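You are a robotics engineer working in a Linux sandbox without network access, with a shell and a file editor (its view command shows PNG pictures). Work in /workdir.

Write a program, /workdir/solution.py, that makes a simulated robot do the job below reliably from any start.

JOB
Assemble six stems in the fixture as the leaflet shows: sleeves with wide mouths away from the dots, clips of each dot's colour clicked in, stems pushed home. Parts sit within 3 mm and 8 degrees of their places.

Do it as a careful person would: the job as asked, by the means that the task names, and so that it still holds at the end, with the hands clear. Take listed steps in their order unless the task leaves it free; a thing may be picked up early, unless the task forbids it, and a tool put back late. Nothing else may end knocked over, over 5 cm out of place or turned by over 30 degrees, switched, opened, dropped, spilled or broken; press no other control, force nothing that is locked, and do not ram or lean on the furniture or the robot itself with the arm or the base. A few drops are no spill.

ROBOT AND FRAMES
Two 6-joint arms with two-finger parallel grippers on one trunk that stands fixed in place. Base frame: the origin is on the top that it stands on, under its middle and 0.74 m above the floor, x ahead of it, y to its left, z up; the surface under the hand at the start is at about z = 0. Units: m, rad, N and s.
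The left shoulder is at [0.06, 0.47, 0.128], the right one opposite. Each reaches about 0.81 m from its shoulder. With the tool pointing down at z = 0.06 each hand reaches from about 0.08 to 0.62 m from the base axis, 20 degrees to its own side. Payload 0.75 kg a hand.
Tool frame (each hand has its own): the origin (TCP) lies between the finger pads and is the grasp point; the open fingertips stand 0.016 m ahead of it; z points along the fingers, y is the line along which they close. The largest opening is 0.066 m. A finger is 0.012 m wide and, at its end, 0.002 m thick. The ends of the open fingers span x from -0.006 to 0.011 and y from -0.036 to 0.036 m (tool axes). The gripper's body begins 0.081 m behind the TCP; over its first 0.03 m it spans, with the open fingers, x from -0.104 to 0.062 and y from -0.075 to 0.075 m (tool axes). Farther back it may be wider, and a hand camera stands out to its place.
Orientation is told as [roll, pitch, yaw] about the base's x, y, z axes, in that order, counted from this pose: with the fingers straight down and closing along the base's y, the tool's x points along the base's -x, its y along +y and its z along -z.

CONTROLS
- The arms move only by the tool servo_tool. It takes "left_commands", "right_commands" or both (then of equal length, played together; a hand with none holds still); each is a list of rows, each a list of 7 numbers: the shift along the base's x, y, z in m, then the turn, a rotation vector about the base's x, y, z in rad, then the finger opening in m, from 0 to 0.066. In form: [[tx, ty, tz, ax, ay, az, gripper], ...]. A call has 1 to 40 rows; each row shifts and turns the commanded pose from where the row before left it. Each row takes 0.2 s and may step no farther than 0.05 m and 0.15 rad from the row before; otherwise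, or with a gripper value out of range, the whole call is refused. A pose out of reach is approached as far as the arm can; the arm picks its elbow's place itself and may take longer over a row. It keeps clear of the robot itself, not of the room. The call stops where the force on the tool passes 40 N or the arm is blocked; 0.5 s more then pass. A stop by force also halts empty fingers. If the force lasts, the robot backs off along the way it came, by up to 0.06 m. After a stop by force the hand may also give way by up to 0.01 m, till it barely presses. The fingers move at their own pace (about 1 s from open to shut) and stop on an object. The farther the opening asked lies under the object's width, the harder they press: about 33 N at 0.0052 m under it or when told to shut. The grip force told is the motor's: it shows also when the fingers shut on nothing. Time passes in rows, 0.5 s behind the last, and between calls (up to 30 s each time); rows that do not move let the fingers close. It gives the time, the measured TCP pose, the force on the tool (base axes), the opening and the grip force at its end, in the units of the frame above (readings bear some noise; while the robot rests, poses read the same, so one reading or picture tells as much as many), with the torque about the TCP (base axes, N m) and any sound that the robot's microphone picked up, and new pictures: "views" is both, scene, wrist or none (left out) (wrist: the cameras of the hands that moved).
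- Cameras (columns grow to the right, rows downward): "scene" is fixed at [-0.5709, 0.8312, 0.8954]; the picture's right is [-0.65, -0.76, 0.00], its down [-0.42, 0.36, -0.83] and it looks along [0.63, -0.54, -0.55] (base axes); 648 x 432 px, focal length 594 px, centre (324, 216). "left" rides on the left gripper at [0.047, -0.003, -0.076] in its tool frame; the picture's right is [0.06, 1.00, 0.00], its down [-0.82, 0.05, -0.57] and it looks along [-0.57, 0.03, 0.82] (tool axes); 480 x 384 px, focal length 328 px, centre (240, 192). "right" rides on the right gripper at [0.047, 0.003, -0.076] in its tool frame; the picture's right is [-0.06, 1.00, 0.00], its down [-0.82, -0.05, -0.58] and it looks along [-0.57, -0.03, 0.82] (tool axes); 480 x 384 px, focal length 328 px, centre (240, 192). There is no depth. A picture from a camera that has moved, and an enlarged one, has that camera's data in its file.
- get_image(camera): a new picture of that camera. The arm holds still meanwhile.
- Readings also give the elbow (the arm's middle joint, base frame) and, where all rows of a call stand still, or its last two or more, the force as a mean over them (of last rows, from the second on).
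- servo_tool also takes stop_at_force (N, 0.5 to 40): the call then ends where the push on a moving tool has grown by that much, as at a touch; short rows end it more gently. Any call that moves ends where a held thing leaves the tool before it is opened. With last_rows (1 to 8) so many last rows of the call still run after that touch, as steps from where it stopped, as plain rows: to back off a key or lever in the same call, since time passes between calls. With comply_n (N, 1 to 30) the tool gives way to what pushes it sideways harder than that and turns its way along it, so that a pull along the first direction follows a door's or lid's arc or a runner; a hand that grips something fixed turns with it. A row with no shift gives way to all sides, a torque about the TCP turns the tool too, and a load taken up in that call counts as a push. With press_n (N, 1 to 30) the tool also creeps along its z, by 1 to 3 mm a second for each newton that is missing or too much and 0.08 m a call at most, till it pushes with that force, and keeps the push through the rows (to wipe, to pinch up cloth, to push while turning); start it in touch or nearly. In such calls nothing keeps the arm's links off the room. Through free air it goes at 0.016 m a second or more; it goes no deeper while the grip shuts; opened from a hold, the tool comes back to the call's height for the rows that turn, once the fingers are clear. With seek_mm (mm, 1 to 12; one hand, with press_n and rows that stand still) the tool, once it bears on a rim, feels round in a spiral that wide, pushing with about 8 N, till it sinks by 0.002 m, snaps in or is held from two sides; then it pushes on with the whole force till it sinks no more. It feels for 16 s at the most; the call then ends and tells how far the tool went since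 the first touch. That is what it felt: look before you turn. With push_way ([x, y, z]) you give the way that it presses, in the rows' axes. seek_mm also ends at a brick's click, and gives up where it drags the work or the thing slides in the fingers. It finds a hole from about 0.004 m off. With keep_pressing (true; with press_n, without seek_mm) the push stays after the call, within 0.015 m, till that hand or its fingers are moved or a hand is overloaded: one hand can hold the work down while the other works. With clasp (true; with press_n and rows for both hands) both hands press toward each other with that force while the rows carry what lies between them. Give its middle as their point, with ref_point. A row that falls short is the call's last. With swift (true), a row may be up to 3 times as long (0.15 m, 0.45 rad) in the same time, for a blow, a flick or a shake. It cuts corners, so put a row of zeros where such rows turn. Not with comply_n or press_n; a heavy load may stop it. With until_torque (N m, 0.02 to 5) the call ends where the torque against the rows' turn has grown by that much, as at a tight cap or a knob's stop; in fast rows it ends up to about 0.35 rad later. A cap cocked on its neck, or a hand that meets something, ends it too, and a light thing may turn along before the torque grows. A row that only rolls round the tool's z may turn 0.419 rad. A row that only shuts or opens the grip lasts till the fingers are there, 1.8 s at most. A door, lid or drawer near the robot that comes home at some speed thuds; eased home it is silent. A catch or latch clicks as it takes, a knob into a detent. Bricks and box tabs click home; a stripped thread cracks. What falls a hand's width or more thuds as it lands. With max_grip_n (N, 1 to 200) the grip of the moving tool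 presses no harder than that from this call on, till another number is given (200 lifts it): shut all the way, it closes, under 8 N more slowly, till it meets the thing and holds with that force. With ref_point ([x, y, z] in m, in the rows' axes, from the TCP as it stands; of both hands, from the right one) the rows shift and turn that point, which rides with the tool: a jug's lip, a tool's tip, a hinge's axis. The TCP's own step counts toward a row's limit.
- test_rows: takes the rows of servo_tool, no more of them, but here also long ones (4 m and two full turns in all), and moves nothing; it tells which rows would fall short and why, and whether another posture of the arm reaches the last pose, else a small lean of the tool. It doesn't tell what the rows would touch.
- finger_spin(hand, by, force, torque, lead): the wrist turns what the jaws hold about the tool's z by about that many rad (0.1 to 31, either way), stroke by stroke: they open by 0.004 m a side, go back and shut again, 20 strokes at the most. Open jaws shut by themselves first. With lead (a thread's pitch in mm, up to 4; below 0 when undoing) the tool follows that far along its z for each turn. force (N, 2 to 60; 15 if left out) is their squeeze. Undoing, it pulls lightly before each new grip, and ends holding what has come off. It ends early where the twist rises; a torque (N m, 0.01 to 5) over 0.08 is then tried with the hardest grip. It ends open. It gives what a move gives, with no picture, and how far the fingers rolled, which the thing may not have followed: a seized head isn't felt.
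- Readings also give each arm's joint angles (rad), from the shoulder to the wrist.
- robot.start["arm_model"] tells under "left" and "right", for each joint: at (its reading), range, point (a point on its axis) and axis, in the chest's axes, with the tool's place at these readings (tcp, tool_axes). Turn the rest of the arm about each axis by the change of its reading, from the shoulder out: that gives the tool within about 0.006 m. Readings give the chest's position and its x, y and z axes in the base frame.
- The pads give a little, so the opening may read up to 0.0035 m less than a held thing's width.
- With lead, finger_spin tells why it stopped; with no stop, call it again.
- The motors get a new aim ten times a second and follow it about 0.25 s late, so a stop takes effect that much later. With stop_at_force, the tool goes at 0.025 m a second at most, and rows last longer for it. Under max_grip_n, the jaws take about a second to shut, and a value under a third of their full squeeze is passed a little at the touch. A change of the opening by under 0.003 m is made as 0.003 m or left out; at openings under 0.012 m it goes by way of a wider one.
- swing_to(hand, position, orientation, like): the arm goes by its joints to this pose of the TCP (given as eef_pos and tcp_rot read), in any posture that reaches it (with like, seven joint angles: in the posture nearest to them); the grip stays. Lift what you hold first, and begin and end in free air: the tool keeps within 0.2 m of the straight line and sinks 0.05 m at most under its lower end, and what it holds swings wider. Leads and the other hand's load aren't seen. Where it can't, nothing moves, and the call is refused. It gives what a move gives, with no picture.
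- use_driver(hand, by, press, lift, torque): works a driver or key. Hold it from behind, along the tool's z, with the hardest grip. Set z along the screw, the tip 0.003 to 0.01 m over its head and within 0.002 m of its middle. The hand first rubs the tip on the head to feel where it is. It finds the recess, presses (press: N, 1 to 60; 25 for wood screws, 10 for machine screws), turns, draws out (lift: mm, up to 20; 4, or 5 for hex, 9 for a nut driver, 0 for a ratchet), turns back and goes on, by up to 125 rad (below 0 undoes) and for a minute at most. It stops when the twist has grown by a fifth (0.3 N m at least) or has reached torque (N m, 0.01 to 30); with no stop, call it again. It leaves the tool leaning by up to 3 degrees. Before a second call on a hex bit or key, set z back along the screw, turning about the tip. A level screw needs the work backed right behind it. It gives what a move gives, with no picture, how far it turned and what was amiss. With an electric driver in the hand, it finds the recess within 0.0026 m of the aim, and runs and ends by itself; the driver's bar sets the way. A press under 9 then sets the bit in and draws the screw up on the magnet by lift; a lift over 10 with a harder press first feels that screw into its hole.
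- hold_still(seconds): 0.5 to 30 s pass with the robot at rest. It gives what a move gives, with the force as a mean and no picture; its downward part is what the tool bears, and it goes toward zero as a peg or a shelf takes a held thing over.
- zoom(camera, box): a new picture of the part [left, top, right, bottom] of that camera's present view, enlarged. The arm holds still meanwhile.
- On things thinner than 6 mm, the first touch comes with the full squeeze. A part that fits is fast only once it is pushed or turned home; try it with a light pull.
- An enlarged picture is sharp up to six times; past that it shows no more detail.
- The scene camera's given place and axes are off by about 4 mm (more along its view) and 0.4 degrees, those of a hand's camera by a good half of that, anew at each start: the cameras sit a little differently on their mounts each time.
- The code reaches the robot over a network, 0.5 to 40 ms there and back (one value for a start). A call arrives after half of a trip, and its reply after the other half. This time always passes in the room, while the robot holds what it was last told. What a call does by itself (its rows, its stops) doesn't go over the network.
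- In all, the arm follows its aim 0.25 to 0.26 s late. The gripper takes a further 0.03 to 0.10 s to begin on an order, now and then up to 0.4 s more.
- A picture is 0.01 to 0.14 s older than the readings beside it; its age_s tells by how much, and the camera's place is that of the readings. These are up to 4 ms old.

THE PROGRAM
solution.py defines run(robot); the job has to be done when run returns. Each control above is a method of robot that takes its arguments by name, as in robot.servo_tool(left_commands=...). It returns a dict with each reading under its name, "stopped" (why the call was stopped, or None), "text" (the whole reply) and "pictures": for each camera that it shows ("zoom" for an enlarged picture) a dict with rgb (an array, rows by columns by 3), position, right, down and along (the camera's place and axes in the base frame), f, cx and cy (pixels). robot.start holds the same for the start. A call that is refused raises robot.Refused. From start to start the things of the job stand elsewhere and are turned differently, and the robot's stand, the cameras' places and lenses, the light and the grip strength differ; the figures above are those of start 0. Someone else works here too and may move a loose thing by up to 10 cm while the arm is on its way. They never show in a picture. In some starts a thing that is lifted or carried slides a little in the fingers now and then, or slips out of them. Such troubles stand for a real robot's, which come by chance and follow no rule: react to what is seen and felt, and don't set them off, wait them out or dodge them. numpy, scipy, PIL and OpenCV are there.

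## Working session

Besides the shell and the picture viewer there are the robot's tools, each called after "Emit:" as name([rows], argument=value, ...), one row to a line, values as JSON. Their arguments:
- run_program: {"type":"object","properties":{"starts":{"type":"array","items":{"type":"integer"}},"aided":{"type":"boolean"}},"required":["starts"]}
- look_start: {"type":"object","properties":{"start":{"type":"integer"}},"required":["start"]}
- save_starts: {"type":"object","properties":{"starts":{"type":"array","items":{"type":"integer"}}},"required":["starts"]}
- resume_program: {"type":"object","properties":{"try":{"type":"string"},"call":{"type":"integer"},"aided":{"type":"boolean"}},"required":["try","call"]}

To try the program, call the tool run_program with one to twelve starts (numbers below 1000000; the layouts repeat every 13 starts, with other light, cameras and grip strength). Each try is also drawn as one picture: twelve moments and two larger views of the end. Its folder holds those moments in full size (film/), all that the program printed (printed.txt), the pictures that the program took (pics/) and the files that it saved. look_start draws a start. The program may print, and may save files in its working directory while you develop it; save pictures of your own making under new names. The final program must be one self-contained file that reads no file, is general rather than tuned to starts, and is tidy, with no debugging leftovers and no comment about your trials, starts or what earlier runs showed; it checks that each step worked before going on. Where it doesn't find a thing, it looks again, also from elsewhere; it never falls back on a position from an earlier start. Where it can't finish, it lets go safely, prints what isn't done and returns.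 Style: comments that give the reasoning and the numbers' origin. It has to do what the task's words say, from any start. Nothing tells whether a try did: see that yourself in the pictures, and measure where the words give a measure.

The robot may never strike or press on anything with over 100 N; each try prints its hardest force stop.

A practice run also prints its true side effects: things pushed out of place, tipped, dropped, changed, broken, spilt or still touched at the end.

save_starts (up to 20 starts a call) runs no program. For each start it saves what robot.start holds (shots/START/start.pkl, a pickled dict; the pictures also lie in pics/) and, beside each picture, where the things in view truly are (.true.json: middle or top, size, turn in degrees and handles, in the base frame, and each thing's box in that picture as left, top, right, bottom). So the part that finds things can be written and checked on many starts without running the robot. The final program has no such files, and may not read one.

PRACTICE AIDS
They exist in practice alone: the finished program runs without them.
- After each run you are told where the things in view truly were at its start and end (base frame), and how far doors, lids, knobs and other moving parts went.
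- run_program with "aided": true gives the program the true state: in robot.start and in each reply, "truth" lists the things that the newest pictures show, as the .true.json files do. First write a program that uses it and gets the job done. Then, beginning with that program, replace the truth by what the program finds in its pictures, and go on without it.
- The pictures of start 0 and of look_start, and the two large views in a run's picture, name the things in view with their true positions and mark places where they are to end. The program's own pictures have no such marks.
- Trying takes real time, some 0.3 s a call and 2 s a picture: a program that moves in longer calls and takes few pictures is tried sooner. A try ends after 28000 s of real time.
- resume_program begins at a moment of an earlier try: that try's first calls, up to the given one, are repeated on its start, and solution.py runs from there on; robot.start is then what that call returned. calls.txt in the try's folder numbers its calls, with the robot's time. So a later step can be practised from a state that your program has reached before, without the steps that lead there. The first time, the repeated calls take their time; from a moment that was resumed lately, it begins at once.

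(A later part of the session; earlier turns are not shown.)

Emit:
resume_program(try="020_start7", call=207, aided=true)

```text
start 7: the program ran to its end; ended at 216 s after 71 calls; force stops 1, the hardest at 40 N; side effects: none; picture: runs/021_start7/film.png
truly, at the start (base frame, m): large grey sleeve middle [0.34, -0.191, 0.013], turned -87.0 degrees; thick orange stem middle [0.214, 0.333, 0.006], turned -96.0 degrees; large grey sleeve middle [0.303, -0.414, 0.013], turned 54.0 degrees; thick orange stem middle [0.147, 0.191, 0.006], turned -97.0 degrees; large grey sleeve middle [0.426, -0.428, 0.013], turned 1.0 degrees; thick orange stem middle [0.291, 0.358, 0.006], turned -86.0 degrees; large grey sleeve middle [-0.004, -0.236, 0.013], turned 74.0 degrees; thick orange stem middle [0.34, 0.399, 0.006], turned -94.0 degrees; large grey sleeve middle [0.432, -0.166, 0.013], turned -64.0 degrees; thick orange stem middle [0.385, 0.297, 0.006], turned -89.0 degrees; large grey sleeve middle [0.473, -0.281, 0.013], turned -168.0 degrees; thick orange stem middle [0.489, 0.413, 0.006], turned -91.0 degrees; red clip middle [0.211, -0.205, 0.02], turned -96.0 degrees; blue clip middle [0.203, -0.281, 0.02], turned -96.0 degrees; green clip middle [0.194, -0.357, 0.02], turned -96.0 degrees; blue clip middle [0.198, -0.319, 0.02], turned -96.0 degrees
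truly, at the end (base frame, m): large grey sleeve middle [0.194, 0.001, 0.044], turned -90.0 degrees; thick orange stem middle [0.194, -0.028, 0.041], turned -90.0 degrees; large grey sleeve middle [0.303, -0.414, 0.013], turned 54.0 degrees; thick orange stem middle [0.147, 0.191, 0.006], turned -97.0 degrees; large grey sleeve middle [0.426, -0.428, 0.013], turned 1.0 degrees; thick orange stem middle [0.291, 0.358, 0.006], turned -86.0 degrees; large grey sleeve middle [-0.004, -0.236, 0.013], turned 74.0 degrees; thick orange stem middle [0.34, 0.399, 0.006], turned -94.0 degrees; large grey sleeve middle [0.432, -0.166, 0.013], turned -64.0 degrees; thick orange stem middle [0.385, 0.297, 0.006], turned -89.0 degrees; large grey sleeve middle [0.473, -0.281, 0.013], turned -168.0 degrees; thick orange stem middle [0.489, 0.413, 0.006], turned -91.0 degrees; red clip middle [0.184, -0.002, 0.052], turned -89.0 degrees; blue clip middle [0.203, -0.281, 0.02], turned -96.0 degrees; green clip middle [0.194, -0.357, 0.02], turned -96.0 degrees; blue clip middle [0.198, -0.319, 0.02], turned -96.0 degrees
```

```bash
cd /workdir && cat runs/021_start7/log.txt | cut -c1-200
```

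```text
[208 0s]    match fix pic208 score 0.77 n 378 d [ 0.3  1.1  0.5 -0.  -0.   0.1] fat -0.05 0.18s
[208 0s]    match sleeve pic208 score 0.63 n 291 d [ 0.3  0.2  0.1 -0.2 -0.1  0. ] fat 0.15 0.05s
[209 176s]   l 1 [0. 0. 0.] g28  -> [193.3 116.5  80. ] F [-0.4, -1.1, -4.0] w27.9 
[210 178s]   l 3 [ -1.7 -46.4  -3.1] g28  -> [196.5  70.5  81.1] F [-1.8, 6.9, -1.1] w27.9 
[211 178s]   l 2 [ -4.8   7.4 -12.3] g28  -> [194.3  75.1  72.3] F [0.8, -2.0, 1.6] w27.9 
[212 179s]   l 1 [-1.2 -1.1  0.3] g28  -> [192.   74.5  72.3] F [0.0, -1.1, 0.8] w27.9 
[213 180s]   l 1 [ 1.3 -0.5  0.1] g28  -> [192.5  73.6  72.5] F [0.2, 1.0, 0.8] w27.9 
[214 181s]   l 4 [  0.7   1.1 -14. ] g28  -> [194.   73.4  61.3] F [0.6, -0.8, 2.0] w27.9 
[215 182s]   l 2 [-0.4  0.6 -7.4] g28  -> [193.4  73.6  53.2] F [1.0, -1.1, 1.7] w27.9 
[216 183s]   l 1 [0. 0. 0.] g0  -> [193.1  73.9  52.5] F [0.7, 0.3, 2.9] w16.4 
[216 183s] hand (-69.9,-0.4,-8.9|0.4,-11.9,-0.5)
[217 183s] [([0.195, -0.031, 0.04], -90.0, 0, [0.034, 0.046])] [([0.195, 0.002, 0.043], -90.0, 0, [0.03, 0.055])]
[218 185s]   l 8 [ 2.  39.4 12.4] g0  -> [190.1 112.3  59.5] F [1.1, -7.0, -0.8] w16.4 
[219 187s]   l 4 [  1.6 -17.3  -7.8] g0  -> [192.6 101.3  54.7] F [-2.3, 5.9, 0.1] w16.4 
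[219 187s] hand -95 (-97.7,-1.0,-6.7|-0.7,-11.5,0.2)
[220 187s] [([0.196, -0.003, 0.042], -89.0, 1, [0.035, 0.049])] [([0.196, 0.002, 0.044], -89.0, 13, [0.028, 0.06])]
[221 188s]   l 4 [  1.3 -12.2   1.6] g0  -> [195.1  89.4  54.4] F [-1.3, 7.0, 0.1] w16.4 
[221 188s] hand -85 (-85.6,1.6,-6.9|-0.1,-11.7,0.3)
[222 188s] [([0.198, -0.015, 0.042], -89.0, 0, [0.035, 0.048])] [([0.196, 0.002, 0.044], -90.0, 12, [0.028, 0.06])]
[223 189s]   l 3 [-1.8 -7.2  1.9] g0  -> [193.4  82.4  56.9] F [-2.2, 7.6, -0.3] w16.4 
[223 189s] hand -78 (-78.4,-0.1,-4.5|0.1,-12.2,-0.1)
[224 189s] [([0.196, -0.023, 0.045], -89.0, 1, [0.038, 0.052])] [([0.196, 0.002, 0.044], -90.0, 12, [0.028, 0.06])]
[225 190s]   l 1 [ 0.1 -5.5 -0.5] g0  -> [193.4  76.5  56.3] F [-1.2, 5.9, -0.9] w16.4 
[225 190s] hand -73 (-72.5,-0.1,-5.1|0.1,-12.2,-0.1)
[226 190s] [([0.196, -0.028, 0.044], -89.0, 1, [0.037, 0.052])] [([0.196, 0.002, 0.044], -90.0, 12, [0.028, 0.06])]
[227 191s]   l 1 [ 0.1 -2.6  0.1] g0  -> [193.9  73.5  55.7] F [-3.0, 7.3, -0.2] w16.4 
[227 191s] hand -70 (-69.8,0.4,-5.7|-0.1,-11.4,0.0)
[228 191s] [([0.196, -0.031, 0.043], -89.0, 1, [0.036, 0.05])] [([0.196, 0.002, 0.044], -90.0, 12, [0.028, 0.06])]
[229 192s]   l 2 [-1.3  1.   6.3] g0  -> [194.1  73.6  56.2] F [3.8, -6.0, -0.7] w16.4 
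[229 192s] hand -68 (-69.7,0.6,-5.2|0.1,-12.0,0.1)
[230 192s] [([0.197, -0.031, 0.044], -89.0, 0, [0.037, 0.051])] [([0.196, 0.001, 0.044], -90.0, 12, [0.028, 0.06])]
[231 192s]   l 1 [-0.9 -4.4  2.3] g0  -> [194.2  73.5  56.1] F [1.4, -0.5, -2.9] w16.4 
[231 192s] hand 3 (-69.5,0.7,-5.2|0.2,-12.0,0.0)
[232 192s] [([0.197, -0.031, 0.044], -89.0, 0, [0.037, 0.051])] [([0.197, 0.001, 0.044], -90.0, 12, [0.028, 0.06])]
[233 193s]   l 1 [-0.9 -4.4  2.3] g0  -> [194.4  73.5  56. ] F [3.6, 4.2, -0.2] w16.4 
[233 193s] hand 6 (-69.5,0.9,-5.3|0.3,-12.1,0.0)
[234 193s] [([0.197, -0.031, 0.044], -90.0, 0, [0.037, 0.051])] [([0.197, 0.001, 0.044], -90.0, 12, [0.028, 0.06])]
[235 194s]   l 1 [-0.9 -4.4  2.3] g0  -> [194.5  73.5  55.7] F [2.9, 7.3, -0.1] w16.4 
[235 194s] hand 9 (-69.5,1.0,-5.6|0.4,-12.2,-0.0)
[236 194s] [([0.196, -0.031, 0.044], -90.0, 0, [0.037, 0.051])] [([0.197, 0.001, 0.044], -90.0, 12, [0.028, 0.06])]
[237 195s]   l 1 [-0.9 -4.4  2.3] g0  -> [194.6  73.5  55.5] F [2.1, 12.5, -0.3] w16.4 
[237 195s] hand 12 (-69.4,1.1,-5.8|0.4,-12.3,-0.1)
[238 195s] [([0.196, -0.031, 0.044], -90.0, 1, [0.037, 0.051])] [([0.197, 0.001, 0.044], -90.0, 12, [0.028, 0.06])]
[239 195s]   l 1 [-0.9 -4.4  2.3] g0  -> [194.7  72.9  55.4] F [1.6, 14.8, 3.0] w16.6 
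[239 195s] hand 15 (-68.7,1.2,-6.0|0.4,-12.6,-0.0)
[240 195s] [([0.196, -0.032, 0.044], -90.0, 0, [0.037, 0.051])] [([0.197, 0.001, 0.044], -90.0, 12, [0.028, 0.06])]
[241 196s]   l 1 [-0.9 -4.4  2.3] g0  -> [194.8  71.9  55.7] F [1.1, 19.3, 1.1] w16.6 
[241 196s] hand 18 (-67.6,1.2,-5.7|0.5,-12.9,0.3)
[242 196s] [([0.196, -0.032, 0.043], -90.0, 0, [0.037, 0.05])] [([0.197, 0.001, 0.044], -90.0, 12, [0.028, 0.06])]
[243 197s]   l 1 [-0.9 -4.4  2.3] g0  -> [195.   68.9  56.5] F [-0.2, 24.1, 0.4] w16.6 
[243 197s] hand 21 (-64.3,1.4,-4.9|0.6,-13.7,0.2)
[244 197s] [([0.196, -0.032, 0.044], -90.0, 0, [0.037, 0.05])] [([0.197, 0.001, 0.044], -90.0, 12, [0.028, 0.06])]
[245 198s]   l 5 [  6.3  30.8 -16.5] g0  -> [192.4  72.2  56.6] F [0.5, -1.5, -2.0] w16.4 
[245 198s] hand (-68.0,-1.2,-4.8|0.1,-12.7,0.1)
[246 200s]   l 8 [ 1.4 39.5  6.3] g0  -> [191.6 108.2  65.6] F [1.9, -7.6, -1.6] w16.4 
[247 202s]   l 4 [  0.4 -13.1 -12.6] g0  -> [194.2 100.6  57.3] F [-2.3, 7.1, 0.2] w16.4 
[247 202s] hand -95 (-97.0,0.8,-4.0|-0.1,-11.7,0.1)
[248 202s] [([0.195, 0.001, 0.042], -90.0, 2, [0.033, 0.051])] [([0.194, 0.001, 0.044], -90.0, 50, [0.023, 0.065])]
[249 203s]   l 2 [ -0.8 -11.8   0.5] g0  -> [193.5  89.5  57.2] F [-2.9, 6.7, 0.0] w16.4 
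[249 203s] hand -85 (-85.8,0.1,-4.1|-0.0,-11.6,0.2)
[250 203s] [([0.194, -0.01, 0.042], -90.0, 1, [0.034, 0.051])] [([0.194, 0.001, 0.044], -90.0, 50, [0.023, 0.065])]
[251 204s]   l 2 [-0.  -7.6  0.6] g0  -> [193.9  82.   58. ] F [-2.1, 7.8, -1.4] w16.4 
[251 204s] hand -78 (-78.1,0.5,-3.3|0.1,-12.1,0.4)
[252 204s] [([0.195, -0.018, 0.044], -90.0, 1, [0.036, 0.052])] [([0.194, 0.001, 0.044], -90.0, 50, [0.023, 0.065])]
[253 204s]   l 1 [-0.4 -5.1 -0.2] g0  -> [193.2  77.1  56.9] F [-3.1, 7.0, -0.3] w16.4 
[253 204s] hand -73 (-73.2,-0.3,-4.5|-0.1,-12.1,0.1)
[254 204s] [([0.194, -0.023, 0.043], -90.0, 1, [0.035, 0.051])] [([0.194, 0.001, 0.044], -90.0, 50, [0.023, 0.065])]
[255 206s]   l 2 [ 0.7 -3.   0.9] g0  -> [193.8  74.5  57.5] F [-2.0, 7.8, -0.3] w16.4 
[255 206s] hand -70 (-70.6,0.4,-3.8|0.2,-12.0,-0.4)
[256 206s] [([0.194, -0.025, 0.043], -91.0, 1, [0.035, 0.051])] [([0.194, 0.001, 0.044], -90.0, 50, [0.023, 0.065])]
[257 206s]   l 2 [-0.7 -2.8  0.4] g0  -> [193.7  72.   58. ] F [-1.6, 7.4, -0.1] w16.4 
[257 206s] hand -68 (-68.1,0.2,-3.4|-0.0,-11.9,-0.2)
[258 206s] [([0.194, -0.028, 0.044], -91.0, 1, [0.036, 0.052])] [([0.194, 0.001, 0.044], -90.0, 50, [0.023, 0.065])]
[259 207s]   l 1 [-0.9 -4.4  2.3] g0  -> [193.2  68.5  59.7] F [0.1, 6.0, 2.3] w16.4 
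[259 207s] hand 3 (-64.5,-0.3,-1.7|0.1,-12.4,-0.1)
[260 207s] [([0.194, -0.031, 0.046], -91.0, 1, [0.039, 0.054])] [([0.194, 0.001, 0.044], -90.0, 50, [0.023, 0.066])]
[261 208s]   l 1 [-0.9 -4.4  2.3] g0  -> [193.4  68.5  59.2] F [-1.7, 11.1, 2.1] w16.4 
[261 208s] hand 6 (-64.5,-0.1,-2.2|0.0,-12.3,0.2)
[262 208s] [([0.194, -0.031, 0.046], -90.0, 1, [0.038, 0.053])] [([0.194, 0.001, 0.044], -90.0, 50, [0.023, 0.065])]
[263 209s]   l 1 [-0.9 -4.4  2.3] g0  -> [193.3  68.7  59. ] F [-1.5, 15.6, 4.6] w16.4 
[263 209s] hand 9 (-64.7,-0.2,-2.4|0.0,-12.3,0.2)
[264 209s] [([0.194, -0.031, 0.046], -90.0, 1, [0.038, 0.053])] [([0.194, 0.001, 0.044], -90.0, 50, [0.023, 0.065])]
[265 209s]   l 1 [-0.9 -4.4  2.3] g0  -> [193.4  68.6  58.9] F [-1.7, 17.7, 3.7] w16.4 
[265 209s] hand 12 (-64.6,-0.1,-2.5|0.0,-12.3,0.2)
[266 209s] [([0.195, -0.032, 0.046], -90.0, 1, [0.039, 0.053])] [([0.194, 0.001, 0.044], -90.0, 50, [0.023, 0.065])]
[267 210s]   l 1 [-0.9 -4.4  2.3] g0  -> [193.4  68.6  58.8] F [-1.6, 22.4, 4.6] w16.4 
[267 210s] hand 15 (-64.6,-0.1,-2.6|0.1,-12.3,0.2)
[268 210s] [([0.195, -0.032, 0.046], -90.0, 1, [0.039, 0.053])] [([0.194, 0.001, 0.044], -90.0, 50, [0.023, 0.065])]
[269 211s]   l 1 [-0.9 -4.4  2.3] g0  -> [193.9  67.2  58.6] F [-2.2, 23.8, 3.4] w16.6 
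[269 211s] hand 18 (-63.0,0.4,-2.8|0.2,-12.7,0.0)
[270 211s] [([0.195, -0.032, 0.046], -90.0, 1, [0.04, 0.052])] [([0.194, 0.001, 0.044], -90.0, 50, [0.023, 0.065])]
[271 212s]   l 1 [-0.9 -4.4  2.3] g0  -> [194.   65.6  58.5] F [-2.9, 29.7, 4.1] w16.4 
[271 212s] hand 21 (-61.3,0.4,-2.9|0.2,-13.1,0.0)
[272 212s] [([0.195, -0.032, 0.046], -90.0, 1, [0.039, 0.053])] [([0.194, 0.001, 0.044], -90.0, 49, [0.023, 0.065])]
[273 213s]   l 5 [  6.6  30.7 -16.3] g0  -> [193.5  68.2  57.7] F [-0.6, 2.0, 0.2] w16.4 
[273 213s] hand (-64.2,0.0,-3.7|0.2,-12.3,-0.1)
[274 214s]   l 1 [0. 0. 0.] g28  -> [193.6  68.6  57.6] F [-0.1, 2.2, -0.5] w28.3 
[275 215s]   l 2 [ 1.9 -6.  46.9] g28  -> [194.3  64.7  95.5] F [0.2, 1.3, -3.5] w28.3 
[276 216s]   l 1 [0. 0. 0.] g66  -> [193.7  63.9  97. ] F [0.2, 0.3, -3.8] w65.9 
[278 216s] [([0.194, -0.028, 0.041], -90.0, 10, [0.033, 0.049])] [([0.194, 0.001, 0.044], -90.0, 50, [0.023, 0.065])]
```

```bash
cd /workdir && python3 - <<'E'
import cv2,numpy as np,json
a=cv2.imread('runs/004_start7/pics/003_zoom.png'); b=cv2.imread('runs/004_start7/pics/004_zoom.png'); c=cv2.imread('runs/004_start7/pics/006_zoom.png'); d=cv2.imread('runs/004_start7/pics/002_left.png')
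print(a.shape,d.shape); print(open('runs/004_start7/pics/003_zoom.json').read())
A=cv2.resize(cv2.convertScaleAbs(a[100:260,60:320],alpha=2),None,fx=4,fy=4,interpolation=cv2.INTER_CUBIC)
C=cv2.resize(cv2.convertScaleAbs(c[140:350,40:300],alpha=2),(520,420),interpolation=cv2.INTER_CUBIC)
D=cv2.resize(cv2.convertScaleAbs(d,alpha=1.6),(520,420))
cv2.imwrite('tmp/a.png',np.vstack([A,np.hstack([C,D])]))
E
```

```text
(384, 480, 3) (384, 480, 3)
{"position": [0.3227, 0.0182, 0.2409], "right": [-0.0501, 0.9987, -0.0006], "down": [0.4968, 0.0255, 0.8675], "along": [0.8664, 0.0432, -0.4975], "f": 1576.4, "cx": 1152.0, "cy": 921.6, "age_s": 0.019}
```

View /workdir/tmp/a.png

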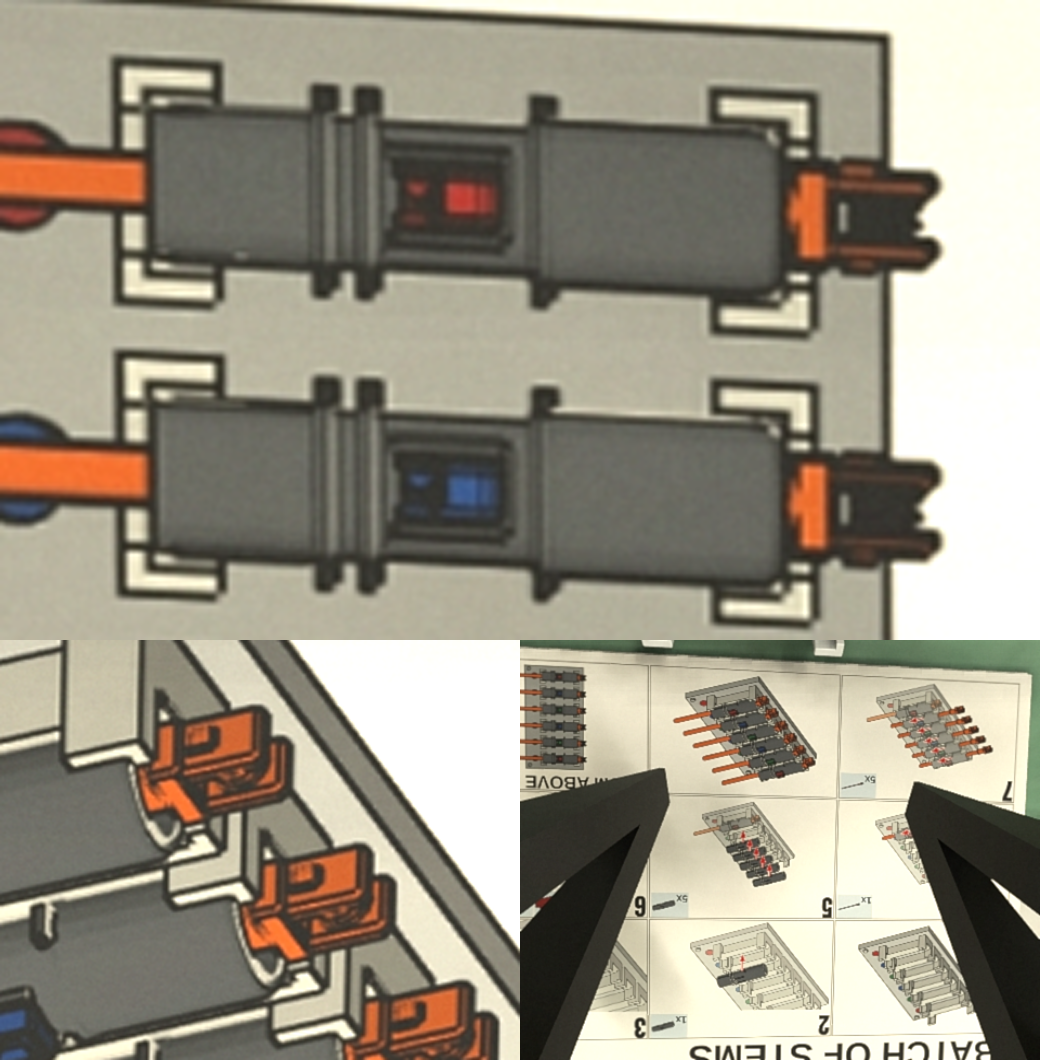

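```bash
cd /workdir && ls dev tmp runs | head -120 && cat dev/mk.sh && cat dev/p1_geom.py dev/p2_vision.py
```

```text
dev:
col.py
err0.py
err1.py
fing0.py
fingfit.py
fixfit.py
fk0.py
hooks.py
kin0.py
lag.py
leaf.py
mk.sh
p1_geom.py
p2_vision.py
p3_shapes.py
p4_arm.py
parts.py
raw.py
rematch.py
shapefit.py
stiff.py
t_find.py
vis0.py
x1.py
x2.py
x3.py
x4.py
x5.py
x6.py
x7.py
x8.py

runs:
002_start7
003_start7
004_start7
005_start7
006_start7
007_start7
008_start7
009_start7
010_start7
011_start7
012_start7
013_start7
014_start7
015_start7
016_start7
017_start7
018_start7
019_start7
020_start7
021_start7

tmp:
a.png
b.png
cl.pkl
dots0.py
err.pkl
fix.pkl
grid.py
lay.py
leaf.png
leafa0.png
leafa1.png
leafa2.png
leafa3.png
leafa4.png
leafa5.png
leafb.png
leafb0.png
leafb1.png
leafb2.png
leafb3.png
lib0.py
m0.png
m12.png
m6.png
mont.py
o_fl0.png
o_fl1.png
o_fl2.png
o_fl3.png
o_fl4.png
o_fl5.png
o_fl6.png
o_fr0.png
o_fr1.png
o_fr2.png
o_fr3.png
o_fr4.png
o_fr5.png
o_fr6.png
ov.sh
sl.pkl
st.pkl
#!/bin/bash
cd /workdir; cat dev/p1_geom.py dev/p2_vision.py dev/p3_shapes.py dev/p4_arm.py $(for f in "$@"; do echo dev/$f.py; done) > solution.py; python3 -m py_compile solution.py
from collections import namedtuple

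import cv2
import numpy as np
from scipy.linalg import block_diag
from scipy.spatial.transform import Rotation

# ----------------------------------------------------------------------------- poses
# Lengths are in mm throughout; only the calls to the robot use metres. A pose is a
# 4 x 4 matrix, a twist is [shift in mm, rotation vector in rad].

DEG = np.pi / 180
DOWN = np.diag([-1.0, 1.0, -1.0])       # the tool's axes at roll = pitch = yaw = 0


def pose(R=None, p=(0, 0, 0)):
    T = np.eye(4)
    T[:3, 3] = p
    if R is not None:
        T[:3, :3] = R
    return T


def shift(x=0.0, y=0.0, z=0.0):
    return pose(None, (x, y, z))


def turn(x=0.0, y=0.0, z=0.0):
    return pose(cv2.Rodrigues(np.array([x, y, z], float))[0])


def inv(T):
    return pose(T[:3, :3].T, -T[:3, :3].T @ T[:3, 3])


def apply(T, points):
    return np.asarray(points, float) @ T[:3, :3].T + T[:3, 3]


def rotvec(T):
    return Rotation.from_matrix(T[:3, :3]).as_rotvec()


def twist(T):
    return np.r_[T[:3, 3], rotvec(T)]


def untwist(d):
    return shift(*d[:3]) @ turn(*d[3:])


def gap(A, B):
    """The twist in the base's axes that takes pose A to pose B."""
    return np.r_[B[:3, 3] - A[:3, 3], rotvec(B @ inv(A))]


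def nudge(T, d):
    """Pose T moved by a twist in the base's axes."""
    return pose(turn(*d[3:])[:3, :3] @ T[:3, :3], T[:3, 3] + d[:3])


def heading(T):
    return np.arctan2(T[1, 0], T[0, 0])


def level(T, z=None):
    """Pose T laid flat, optionally at height z."""
    return shift(T[0, 3], T[1, 3], T[2, 3] if z is None else z) @ turn(z=heading(T))


def spread(x, y, z, roll, pitch, yaw):
    """Standard deviations of a pose along and about its own axes, from mm and degrees."""
    return np.array([x, y, z, roll * DEG, pitch * DEG, yaw * DEG])


def norm(v):
    return float(np.linalg.norm(v))


def axes_pose(axes, p):
    U, _, V = np.linalg.svd(np.array(axes, float).T)    # the readings are rounded
    return pose(U @ V, p)


# ----------------------------------------------------------------------------- shapes

class Shape:
    """A rigid thing as the edges that show in a picture and the solids that hide them."""

    def __init__(self):
        self.marks = np.zeros((0, 6))       # points on sharp edges, with their tangents
        self.boxes = np.zeros((0, 2, 3))
        self.tubes = []                     # round bodies about x: x0, r0, x1, r1, points

    def line(self, a, b, count):
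        a, b = np.array(a, float), np.array(b, float)
        points = a + np.outer((np.arange(count) + 0.5) / count, b - a)
        self._add(points, np.tile((b - a) / norm(b - a), (count, 1)))

    def chain(self, corners, counts):
        for i, count in enumerate(counts):
            self.line(corners[i], corners[(i + 1) % len(corners)], count)

    def arc(self, centre, u, v, radius, count, start=-180, end=180):
        a = (start + (end - start) * (np.arange(count)[:, None] + 0.5) / count) * DEG
        self._add(centre + radius * (np.cos(a) * u + np.sin(a) * v), np.cos(a) * v - np.sin(a) * u)

    def ring(self, x, radius, count, half=180):
        """A circle about x, or the part of it within `half` degrees of the top."""
        self.arc(np.array([x, 0, 0]), np.array([0, 0, 1]), np.array([0, 1, 0]), radius, count, -half, half)

    def box(self, a, b):
        self.boxes = np.vstack([self.boxes, [[np.minimum(a, b), np.maximum(a, b)]]])

    def tube(self, x0, r0, x1, r1, count):
        self.tubes.append((x0, r0, x1, r1, count))

    def _add(self, points, tangents):
        self.marks = np.vstack([self.marks, np.hstack([points, tangents])])

    def all_edges(self, eye):
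        """The sharp edges and the outlines of the round bodies as seen from the eye."""
        rows = [self.marks]
        for x0, r0, x1, r1, count in self.tubes:
            slope = (r1 - r0) / (x1 - x0)
            cosine = (r0 + slope * (eye[0] - x0)) / np.hypot(eye[1], eye[2])
            t = (np.arange(count)[:, None] + 0.5) / max(count, 1)
            for side in (-1, 1):
                a = np.arctan2(eye[2], eye[1]) + side * np.arccos(np.clip(cosine, -1, 1))
                along = np.array([1, slope * np.cos(a), slope * np.sin(a)])
                first = np.array([x0, r0 * np.cos(a), r0 * np.sin(a)])
                rows.append(np.hstack([first + t * (x1 - x0) * along, np.tile(along / norm(along), (count, 1))]))
        return np.vstack(rows)

    def edges(self, eye):
        rows = self.all_edges(eye)
        return rows[~self.hides(rows[:, :3], eye)]

    def hides(self, points, eye, margin=-0.3):
        """Which points a solid hides from the eye. Solids are grown by the margin: shrunk a
        little so as not to hide their own edges, grown to keep clear of another thing's."""
        way = eye - points
        way[np.abs(way) < 1e-6] = 1e-6
        hidden = np.zeros(len(points), bool)
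        if len(self.boxes):
            a = (self.boxes[:, 0] - margin - points[:, None]) / way[:, None]
            b = (self.boxes[:, 1] + margin - points[:, None]) / way[:, None]
            near, far = np.minimum(a, b).max(2), np.maximum(a, b).min(2)
            hidden = ((far > near) & (far > 0)).any(1)
        for x0, r0, x1, r1, _ in self.tubes:
            a = (min(x0, x1) - margin - points[:, 0]) / way[:, 0]
            b = (max(x0, x1) + margin - points[:, 0]) / way[:, 0]
            near, far = np.maximum(np.minimum(a, b), 0), np.maximum(a, b)
            closest = -(points[:, 1:] * way[:, 1:]).sum(1) / (way[:, 1:] ** 2).sum(1)
            across = points[:, 1:] + np.clip(closest, near, far)[:, None] * way[:, 1:]
            hidden |= (far > near) & (np.hypot(*across.T) < min(r0, r1) + margin)
        return hidden


# ----------------------------------------------------------------------------- pictures

FAINT = 0.03        # a slope of 3 % per pixel is half believed to be an edge: thrice the grain

# Colours as log(red / green), log(blue / green). They lie at least 0.28 apart, and a
# camera's cast shifts them by less than 0.1.
PALETTE = {"grey": (0, -0.03), "table": (-0.2, -0.22), "wood": (0.24, -0.36), "orange": (0.6, -0.66),
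           "red": (0.75, -0.1), "green": (-0.52, -0.44), "blue": (-0.33, 0.42)}


class Picture:
    """A hand camera's picture. Points given to it are in the camera's own frame."""

    def __init__(self, data):
        self.rgb = np.asarray(data["rgb"])
        self.f = data["f"]
        self.centre = np.array([data["cx"], data["cy"]]) - 0.5
        self.size = np.array(self.rgb.shape[1::-1])
        # In logarithms a contrast does not depend on how bright the light is; the offset
        # keeps the grain of dark parts from counting as contrast.
        self.log = cv2.GaussianBlur(np.log(self.rgb.astype(np.float32) + 20), (0, 0), 0.7)
        self.free = np.ones(self.rgb.shape[:2], np.uint8)
        self._maps = self._colours = None

    def project(self, points):
        return points[..., :2] / np.maximum(points[..., 2:], 1) * self.f + self.centre

    def rays(self, pixels):
        flat = (np.asarray(pixels, float) - self.centre) / self.f
        return np.concatenate([flat, np.ones_like(flat[..., :1])], -1)

    def cover(self, polygon):
        """Leave out what lies behind this polygon, and 3 px of blur round it."""
        corners = np.round(self.project(polygon)).astype(np.int32)
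        cv2.fillPoly(self.free, [corners], 0)
        cv2.polylines(self.free, [corners], True, 0, 6)

    def shows(self, pixels):
        i = np.clip(np.round(pixels).astype(int), 0, self.size - 1)
        return (i > 2).all(-1) & (i < self.size - 3).all(-1) & (self.free[i[..., 1], i[..., 0]] > 0)

    def colours(self):
        """For each pixel, the index of the nearest colour of the palette."""
        if self._colours is None:
            log = np.log(cv2.GaussianBlur(self.rgb.astype(np.float32), (0, 0), 1.0) + 10)
            tint = log[..., [0, 2]] - log[..., 1:2]
            self._colours = ((tint[:, :, None] - np.float32(list(PALETTE.values()))) ** 2).sum(3).argmin(2)
        return self._colours

    def share(self, colour, points):
        """What share of these points shows this colour; 0 if hardly any is in view."""
        pixels = self.project(points)
        u, v = np.round(pixels[self.shows(pixels)]).astype(int).T
        return float(np.mean(self.colours()[v, u] == list(PALETTE).index(colour))) if len(u) > len(points) / 4 else 0.0

    def patches(self, camera, colour, length, width, height):
        """Poses in the world, best first, where a level rectangle of this size has this
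        colour and its surroundings have not. Which end is which is left open."""
        like = self.colours() == list(PALETTE).index(colour)
        layers = np.dstack([like * self.free, self.free]).astype(np.float32)
        distance = (height - camera[2, 3]) / camera[2, 2]
        cell = max(distance / 200, min(width / 6, 5))
        count = int(2.2 * distance / cell)
        lens = np.array([[self.f, 0, self.centre[0]], [0, self.f, self.centre[1]], [0, 0, 1]])
        margin = min(0.45 * width + 2, 10)
        boxes = [(int((length + m) / cell) | 1, int((width + m) / cell) | 1) for m in (0, 2 * margin, 4 * margin)]
        found = []
        for yaw in np.linspace(0, np.pi, int(np.clip(2.5 * length / width, 16, 72)), endpoint=False):
            plane = shift(*apply(camera, (0, 0, distance))) @ turn(z=yaw) @ shift(-count * cell / 2, -count * cell / 2)
            warp = lens @ (inv(camera) @ plane)[:3, [0, 1, 3]] * [cell, cell, 1]
            flat = cv2.warpPerspective(layers, warp, (count, count), flags=cv2.WARP_INVERSE_MAP | cv2.INTER_LINEAR)
            inner, middle, outer = (cv2.boxFilter(flat, -1, box, normalize=False, borderType=cv2.BORDER_CONSTANT)
                                    for box in boxes)
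            ring, in_view = outer - middle, inner[..., 1] / np.prod(boxes[0])
            score = (inner[..., 0] / (inner[..., 1] + 1e-3) - ring[..., 0] / (ring[..., 1] + 1e-3)) * np.sqrt(np.abs(in_view))
            score = cv2.GaussianBlur(score * (in_view > 0.5), (0, 0), 0.6)
            for v, u in np.argwhere((score > 0.35) & (score >= cv2.dilate(score, np.ones(boxes[0][::-1])))):
                found.append((score[v, u], plane @ shift(u * cell, v * cell)))
        kept = []
        for _, T in sorted(found, key=lambda item: -item[0]):
            if not any((np.abs(apply(inv(other), T[:3, 3])[:2]) < (0.6 * length, width + 4)).all() for other in kept):
                kept.append(T)
        return kept

    def edge_maps(self):
        """For eight directions, how surely each pixel lies on an edge with that normal."""
        if self._maps is None:
            gx, gy = cv2.Sobel(self.log, -1, 1, 0) / 8, cv2.Sobel(self.log, -1, 0, 1) / 8
            xx, xy, yy = (gx * gx).mean(2), (gx * gy).mean(2), (gy * gy).mean(2)
            self._maps = []
            for a in np.arange(8) * np.pi / 4:
                swing = (xx - yy) / 2 * np.float32(np.cos(a)) + xy * np.float32(np.sin(a))
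                across, along = (np.sqrt(np.maximum((xx + yy) / 2 + s * swing, 0)) for s in (1, -1))
                excess = np.maximum(across - along, 0) ** 2
                self._maps.append(excess / (excess + np.float32(FAINT ** 2)) * self.free)
        return self._maps

    def nearest_edges(self, pixels, normals, sigma):
        """How far along each normal the likeliest edge lies, and how likely it is."""
        reach = np.ceil(2.5 * sigma) + 1
        steps = np.arange(-reach - 1, reach + 1.01, 0.5)
        line = pixels[:, None] + normals[:, None] * steps[:, None]
        beside = normals[:, None, ::-1] * [-1, 1]
        profile = sum(cv2.remap(self.log, (line + s * beside).astype(np.float32), None, cv2.INTER_LINEAR,
                                borderMode=cv2.BORDER_REPLICATE) for s in (-1.5, 0, 1.5)) / 3
        slope = np.sqrt((((profile[:, 4:] - profile[:, :-4]) / 2) ** 2).mean(2))
        before, here, after = slope[:, :-2], slope[:, 1:-1], slope[:, 2:]
        offsets = steps[3:-3] + 0.25 * (before - after) / np.minimum(before - 2 * here + after, -1e-9)
        peaks = (here >= before) & (here > after) & (here > FAINT / 3) & self.shows(line[:, 3:-3])
        likely = peaks * here ** 2 / (here ** 2 + FAINT ** 2) * np.exp(-0.5 * (offsets / sigma).clip(-9, 9) ** 2)
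        best = np.arange(len(pixels)), likely.argmax(1)
        return np.where(likely[best] > 0, offsets[best], 0), likely[best]


class Match:
    """Fits a shape's edges to a picture, starting from a guess of its pose in the camera.

    The guess comes with a covariance along the shape's own axes. Blockers are other things
    (shape, pose in the camera) that may hide parts of it. Afterwards `pose` is the result,
    `information` what the picture alone tells about it, `score` the share of the edges in
    view that are there, and `seen` their number."""

    def __init__(self, picture, shape, guess, covariance, blockers=()):
        self.picture, self.shape, self.blockers = picture, shape, blockers
        self.guess, self.covariance = guess, covariance
        self.pose, self.information, self.score, self.seen, self.merit = guess, np.zeros((6, 6)), 0.0, 0, -np.inf
        for start, sigma in self._starts():
            self._refine(start, sigma)

    def _view(self, T):
        """The edge points in sight: pixels, normals, and the pixels' derivatives by a twist."""
        edges = self.shape.edges(inv(T)[:3, 3])
        points = apply(T, edges[:, :3])
        keep = points[:, 2] > 20
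        for shape, place in self.blockers:
            keep &= ~shape.hides(apply(inv(place), points), inv(place)[:3, 3], 0.7)
        edges, points = edges[keep], points[keep]
        pixels = self.picture.project(points)
        lens = np.concatenate([np.tile(np.eye(2), (len(points), 1, 1)), -points[:, :2, None] / points[:, 2:, None]], 2)
        by_shift = lens @ T[:3, :3] * (self.picture.f / points[:, 2, None, None])
        tangents = (by_shift @ edges[:, 3:, None])[..., 0]
        normals = tangents[:, ::-1] * [1, -1] / (np.linalg.norm(tangents, axis=1, keepdims=True) + 1e-9)
        return pixels, normals, np.concatenate([by_shift, np.cross(edges[:, None, :3], by_shift)], 2)

    def _starts(self):
        """Where the guess is looser than an edge search can span, try a grid of poses within
        2.5 sigma, each at every shift in the picture, and start from the best few."""
        pixels, normals, slopes = self._view(self.guess)
        inside = self.picture.shows(pixels)
        if inside.sum() < 10:
            return []
        root = np.linalg.cholesky(self.covariance)
        slopes = slopes[inside] @ root
        across = (normals[inside, None] @ slopes)[:, 0]
        if norm(across) / np.sqrt(len(across)) < 1.2:
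            return [(self.guess, 2.0)]
        shifting = slopes.mean(0)
        others = np.linalg.svd(shifting)[2][2:].T
        _, sizes, modes = np.linalg.svd(across @ others / np.sqrt(len(across)), full_matrices=False)
        pitch = 2.0
        while np.prod(2 * np.floor(2.5 * sizes / pitch) + 1) > 130:
            pitch *= 1.1
        axes = [np.arange(-np.floor(2.5 * s / pitch), np.floor(2.5 * s / pitch) + 1) * pitch / max(s, 1e-9) for s in sizes]
        grid = np.stack(np.meshgrid(*axes), -1).reshape(-1, 4)
        grid = grid[np.linalg.norm(grid, axis=1) < 3] @ modes @ others.T
        reach = int(min(3 * np.linalg.norm(shifting, axis=1).max() + 2, 60))
        maps = [np.pad(cv2.GaussianBlur(m, (0, 0), 0.5 * pitch), 2 * reach) for m in self.picture.edge_maps()]
        moves = np.stack(np.meshgrid(*[np.arange(-reach, reach + 1)] * 2), -1) @ np.linalg.pinv(shifting).T
        found = []
        for deviation in grid:
            pixels, normals, _ = self._view(self.guess @ untwist(root @ deviation))
            kinds = np.round(np.arctan2(normals[:, 1], normals[:, 0]) * 8 / np.pi).astype(int) % 8
            near = ((pixels > -reach) & (pixels < self.picture.size + reach - 1)).all(1)
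            stride = near.sum() // 250 + 1
            votes = np.zeros(moves.shape[:2], np.float32)
            for (u, v), kind in zip(np.round(pixels[near][::stride]).astype(int) + reach, kinds[near][::stride]):
                votes += maps[kind][v:v + 2 * reach + 1, u:u + 2 * reach + 1]
            votes *= stride * np.exp(-0.01 * ((moves + deviation) ** 2).sum(2))
            best = np.unravel_index(votes.argmax(), votes.shape)
            found.append((votes[best], deviation + moves[best]))
        found.sort(key=lambda item: -item[0])
        return [(self.guess @ untwist(root @ deviation), 1.2 * pitch) for _, deviation in found[:4]]

    def _refine(self, T, first_sigma):
        """Gauss-Newton steps on the edges' offsets, with an ever narrower search."""
        # A seventh unknown is how many pixels fatter shade and blur make the thing look,
        # lest that be taken for its being nearer.
        stiffness, fat = block_diag(np.linalg.inv(self.covariance), 1 / 0.5 ** 2), 0.0
        for sigma in np.r_[np.geomspace(first_sigma, 1.0, 6), 1.0, 1.0]:
            pixels, normals, slopes = self._view(T)
            inside = self.picture.shows(pixels)
            if inside.sum() < 10:
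                return
            pixels, normals = pixels[inside], normals[inside]
            outward = np.sign(((pixels - pixels.mean(0)) * normals).sum(1))
            offsets, likely = self.picture.nearest_edges(pixels + fat * outward[:, None] * normals, normals, sigma)
            rows = np.c_[(normals[:, None] @ slopes[inside])[:, 0], outward]
            deviation, step = np.r_[twist(inv(self.guess) @ T), fat], np.zeros(7)
            # Neighbouring points err alike, so together they count as 40 at most, of 0.4 px each.
            trust = likely * min(1, 40 / len(rows)) / 0.4 ** 2
            for _ in range(3):
                weights = trust / (1 + ((offsets - rows @ step) / (0.7 * sigma)) ** 2)
                normal = rows.T * weights @ rows
                step = np.linalg.solve(normal + stiffness, rows.T @ (weights * offsets) - stiffness @ deviation)
            T, fat = T @ untwist(step[:6]), fat + step[6]
        information = normal[:6, :6] - np.outer(normal[6, :6], normal[6, :6]) / (normal[6, 6] + stiffness[6, 6])
        merit = likely.sum() * likely.mean() * np.exp(-0.005 * deviation @ stiffness @ deviation)
        if merit > self.merit:
            self.pose, self.information, self.merit = T, information, merit
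            self.score, self.seen, self.fat = likely.mean(), len(likely), fat
```

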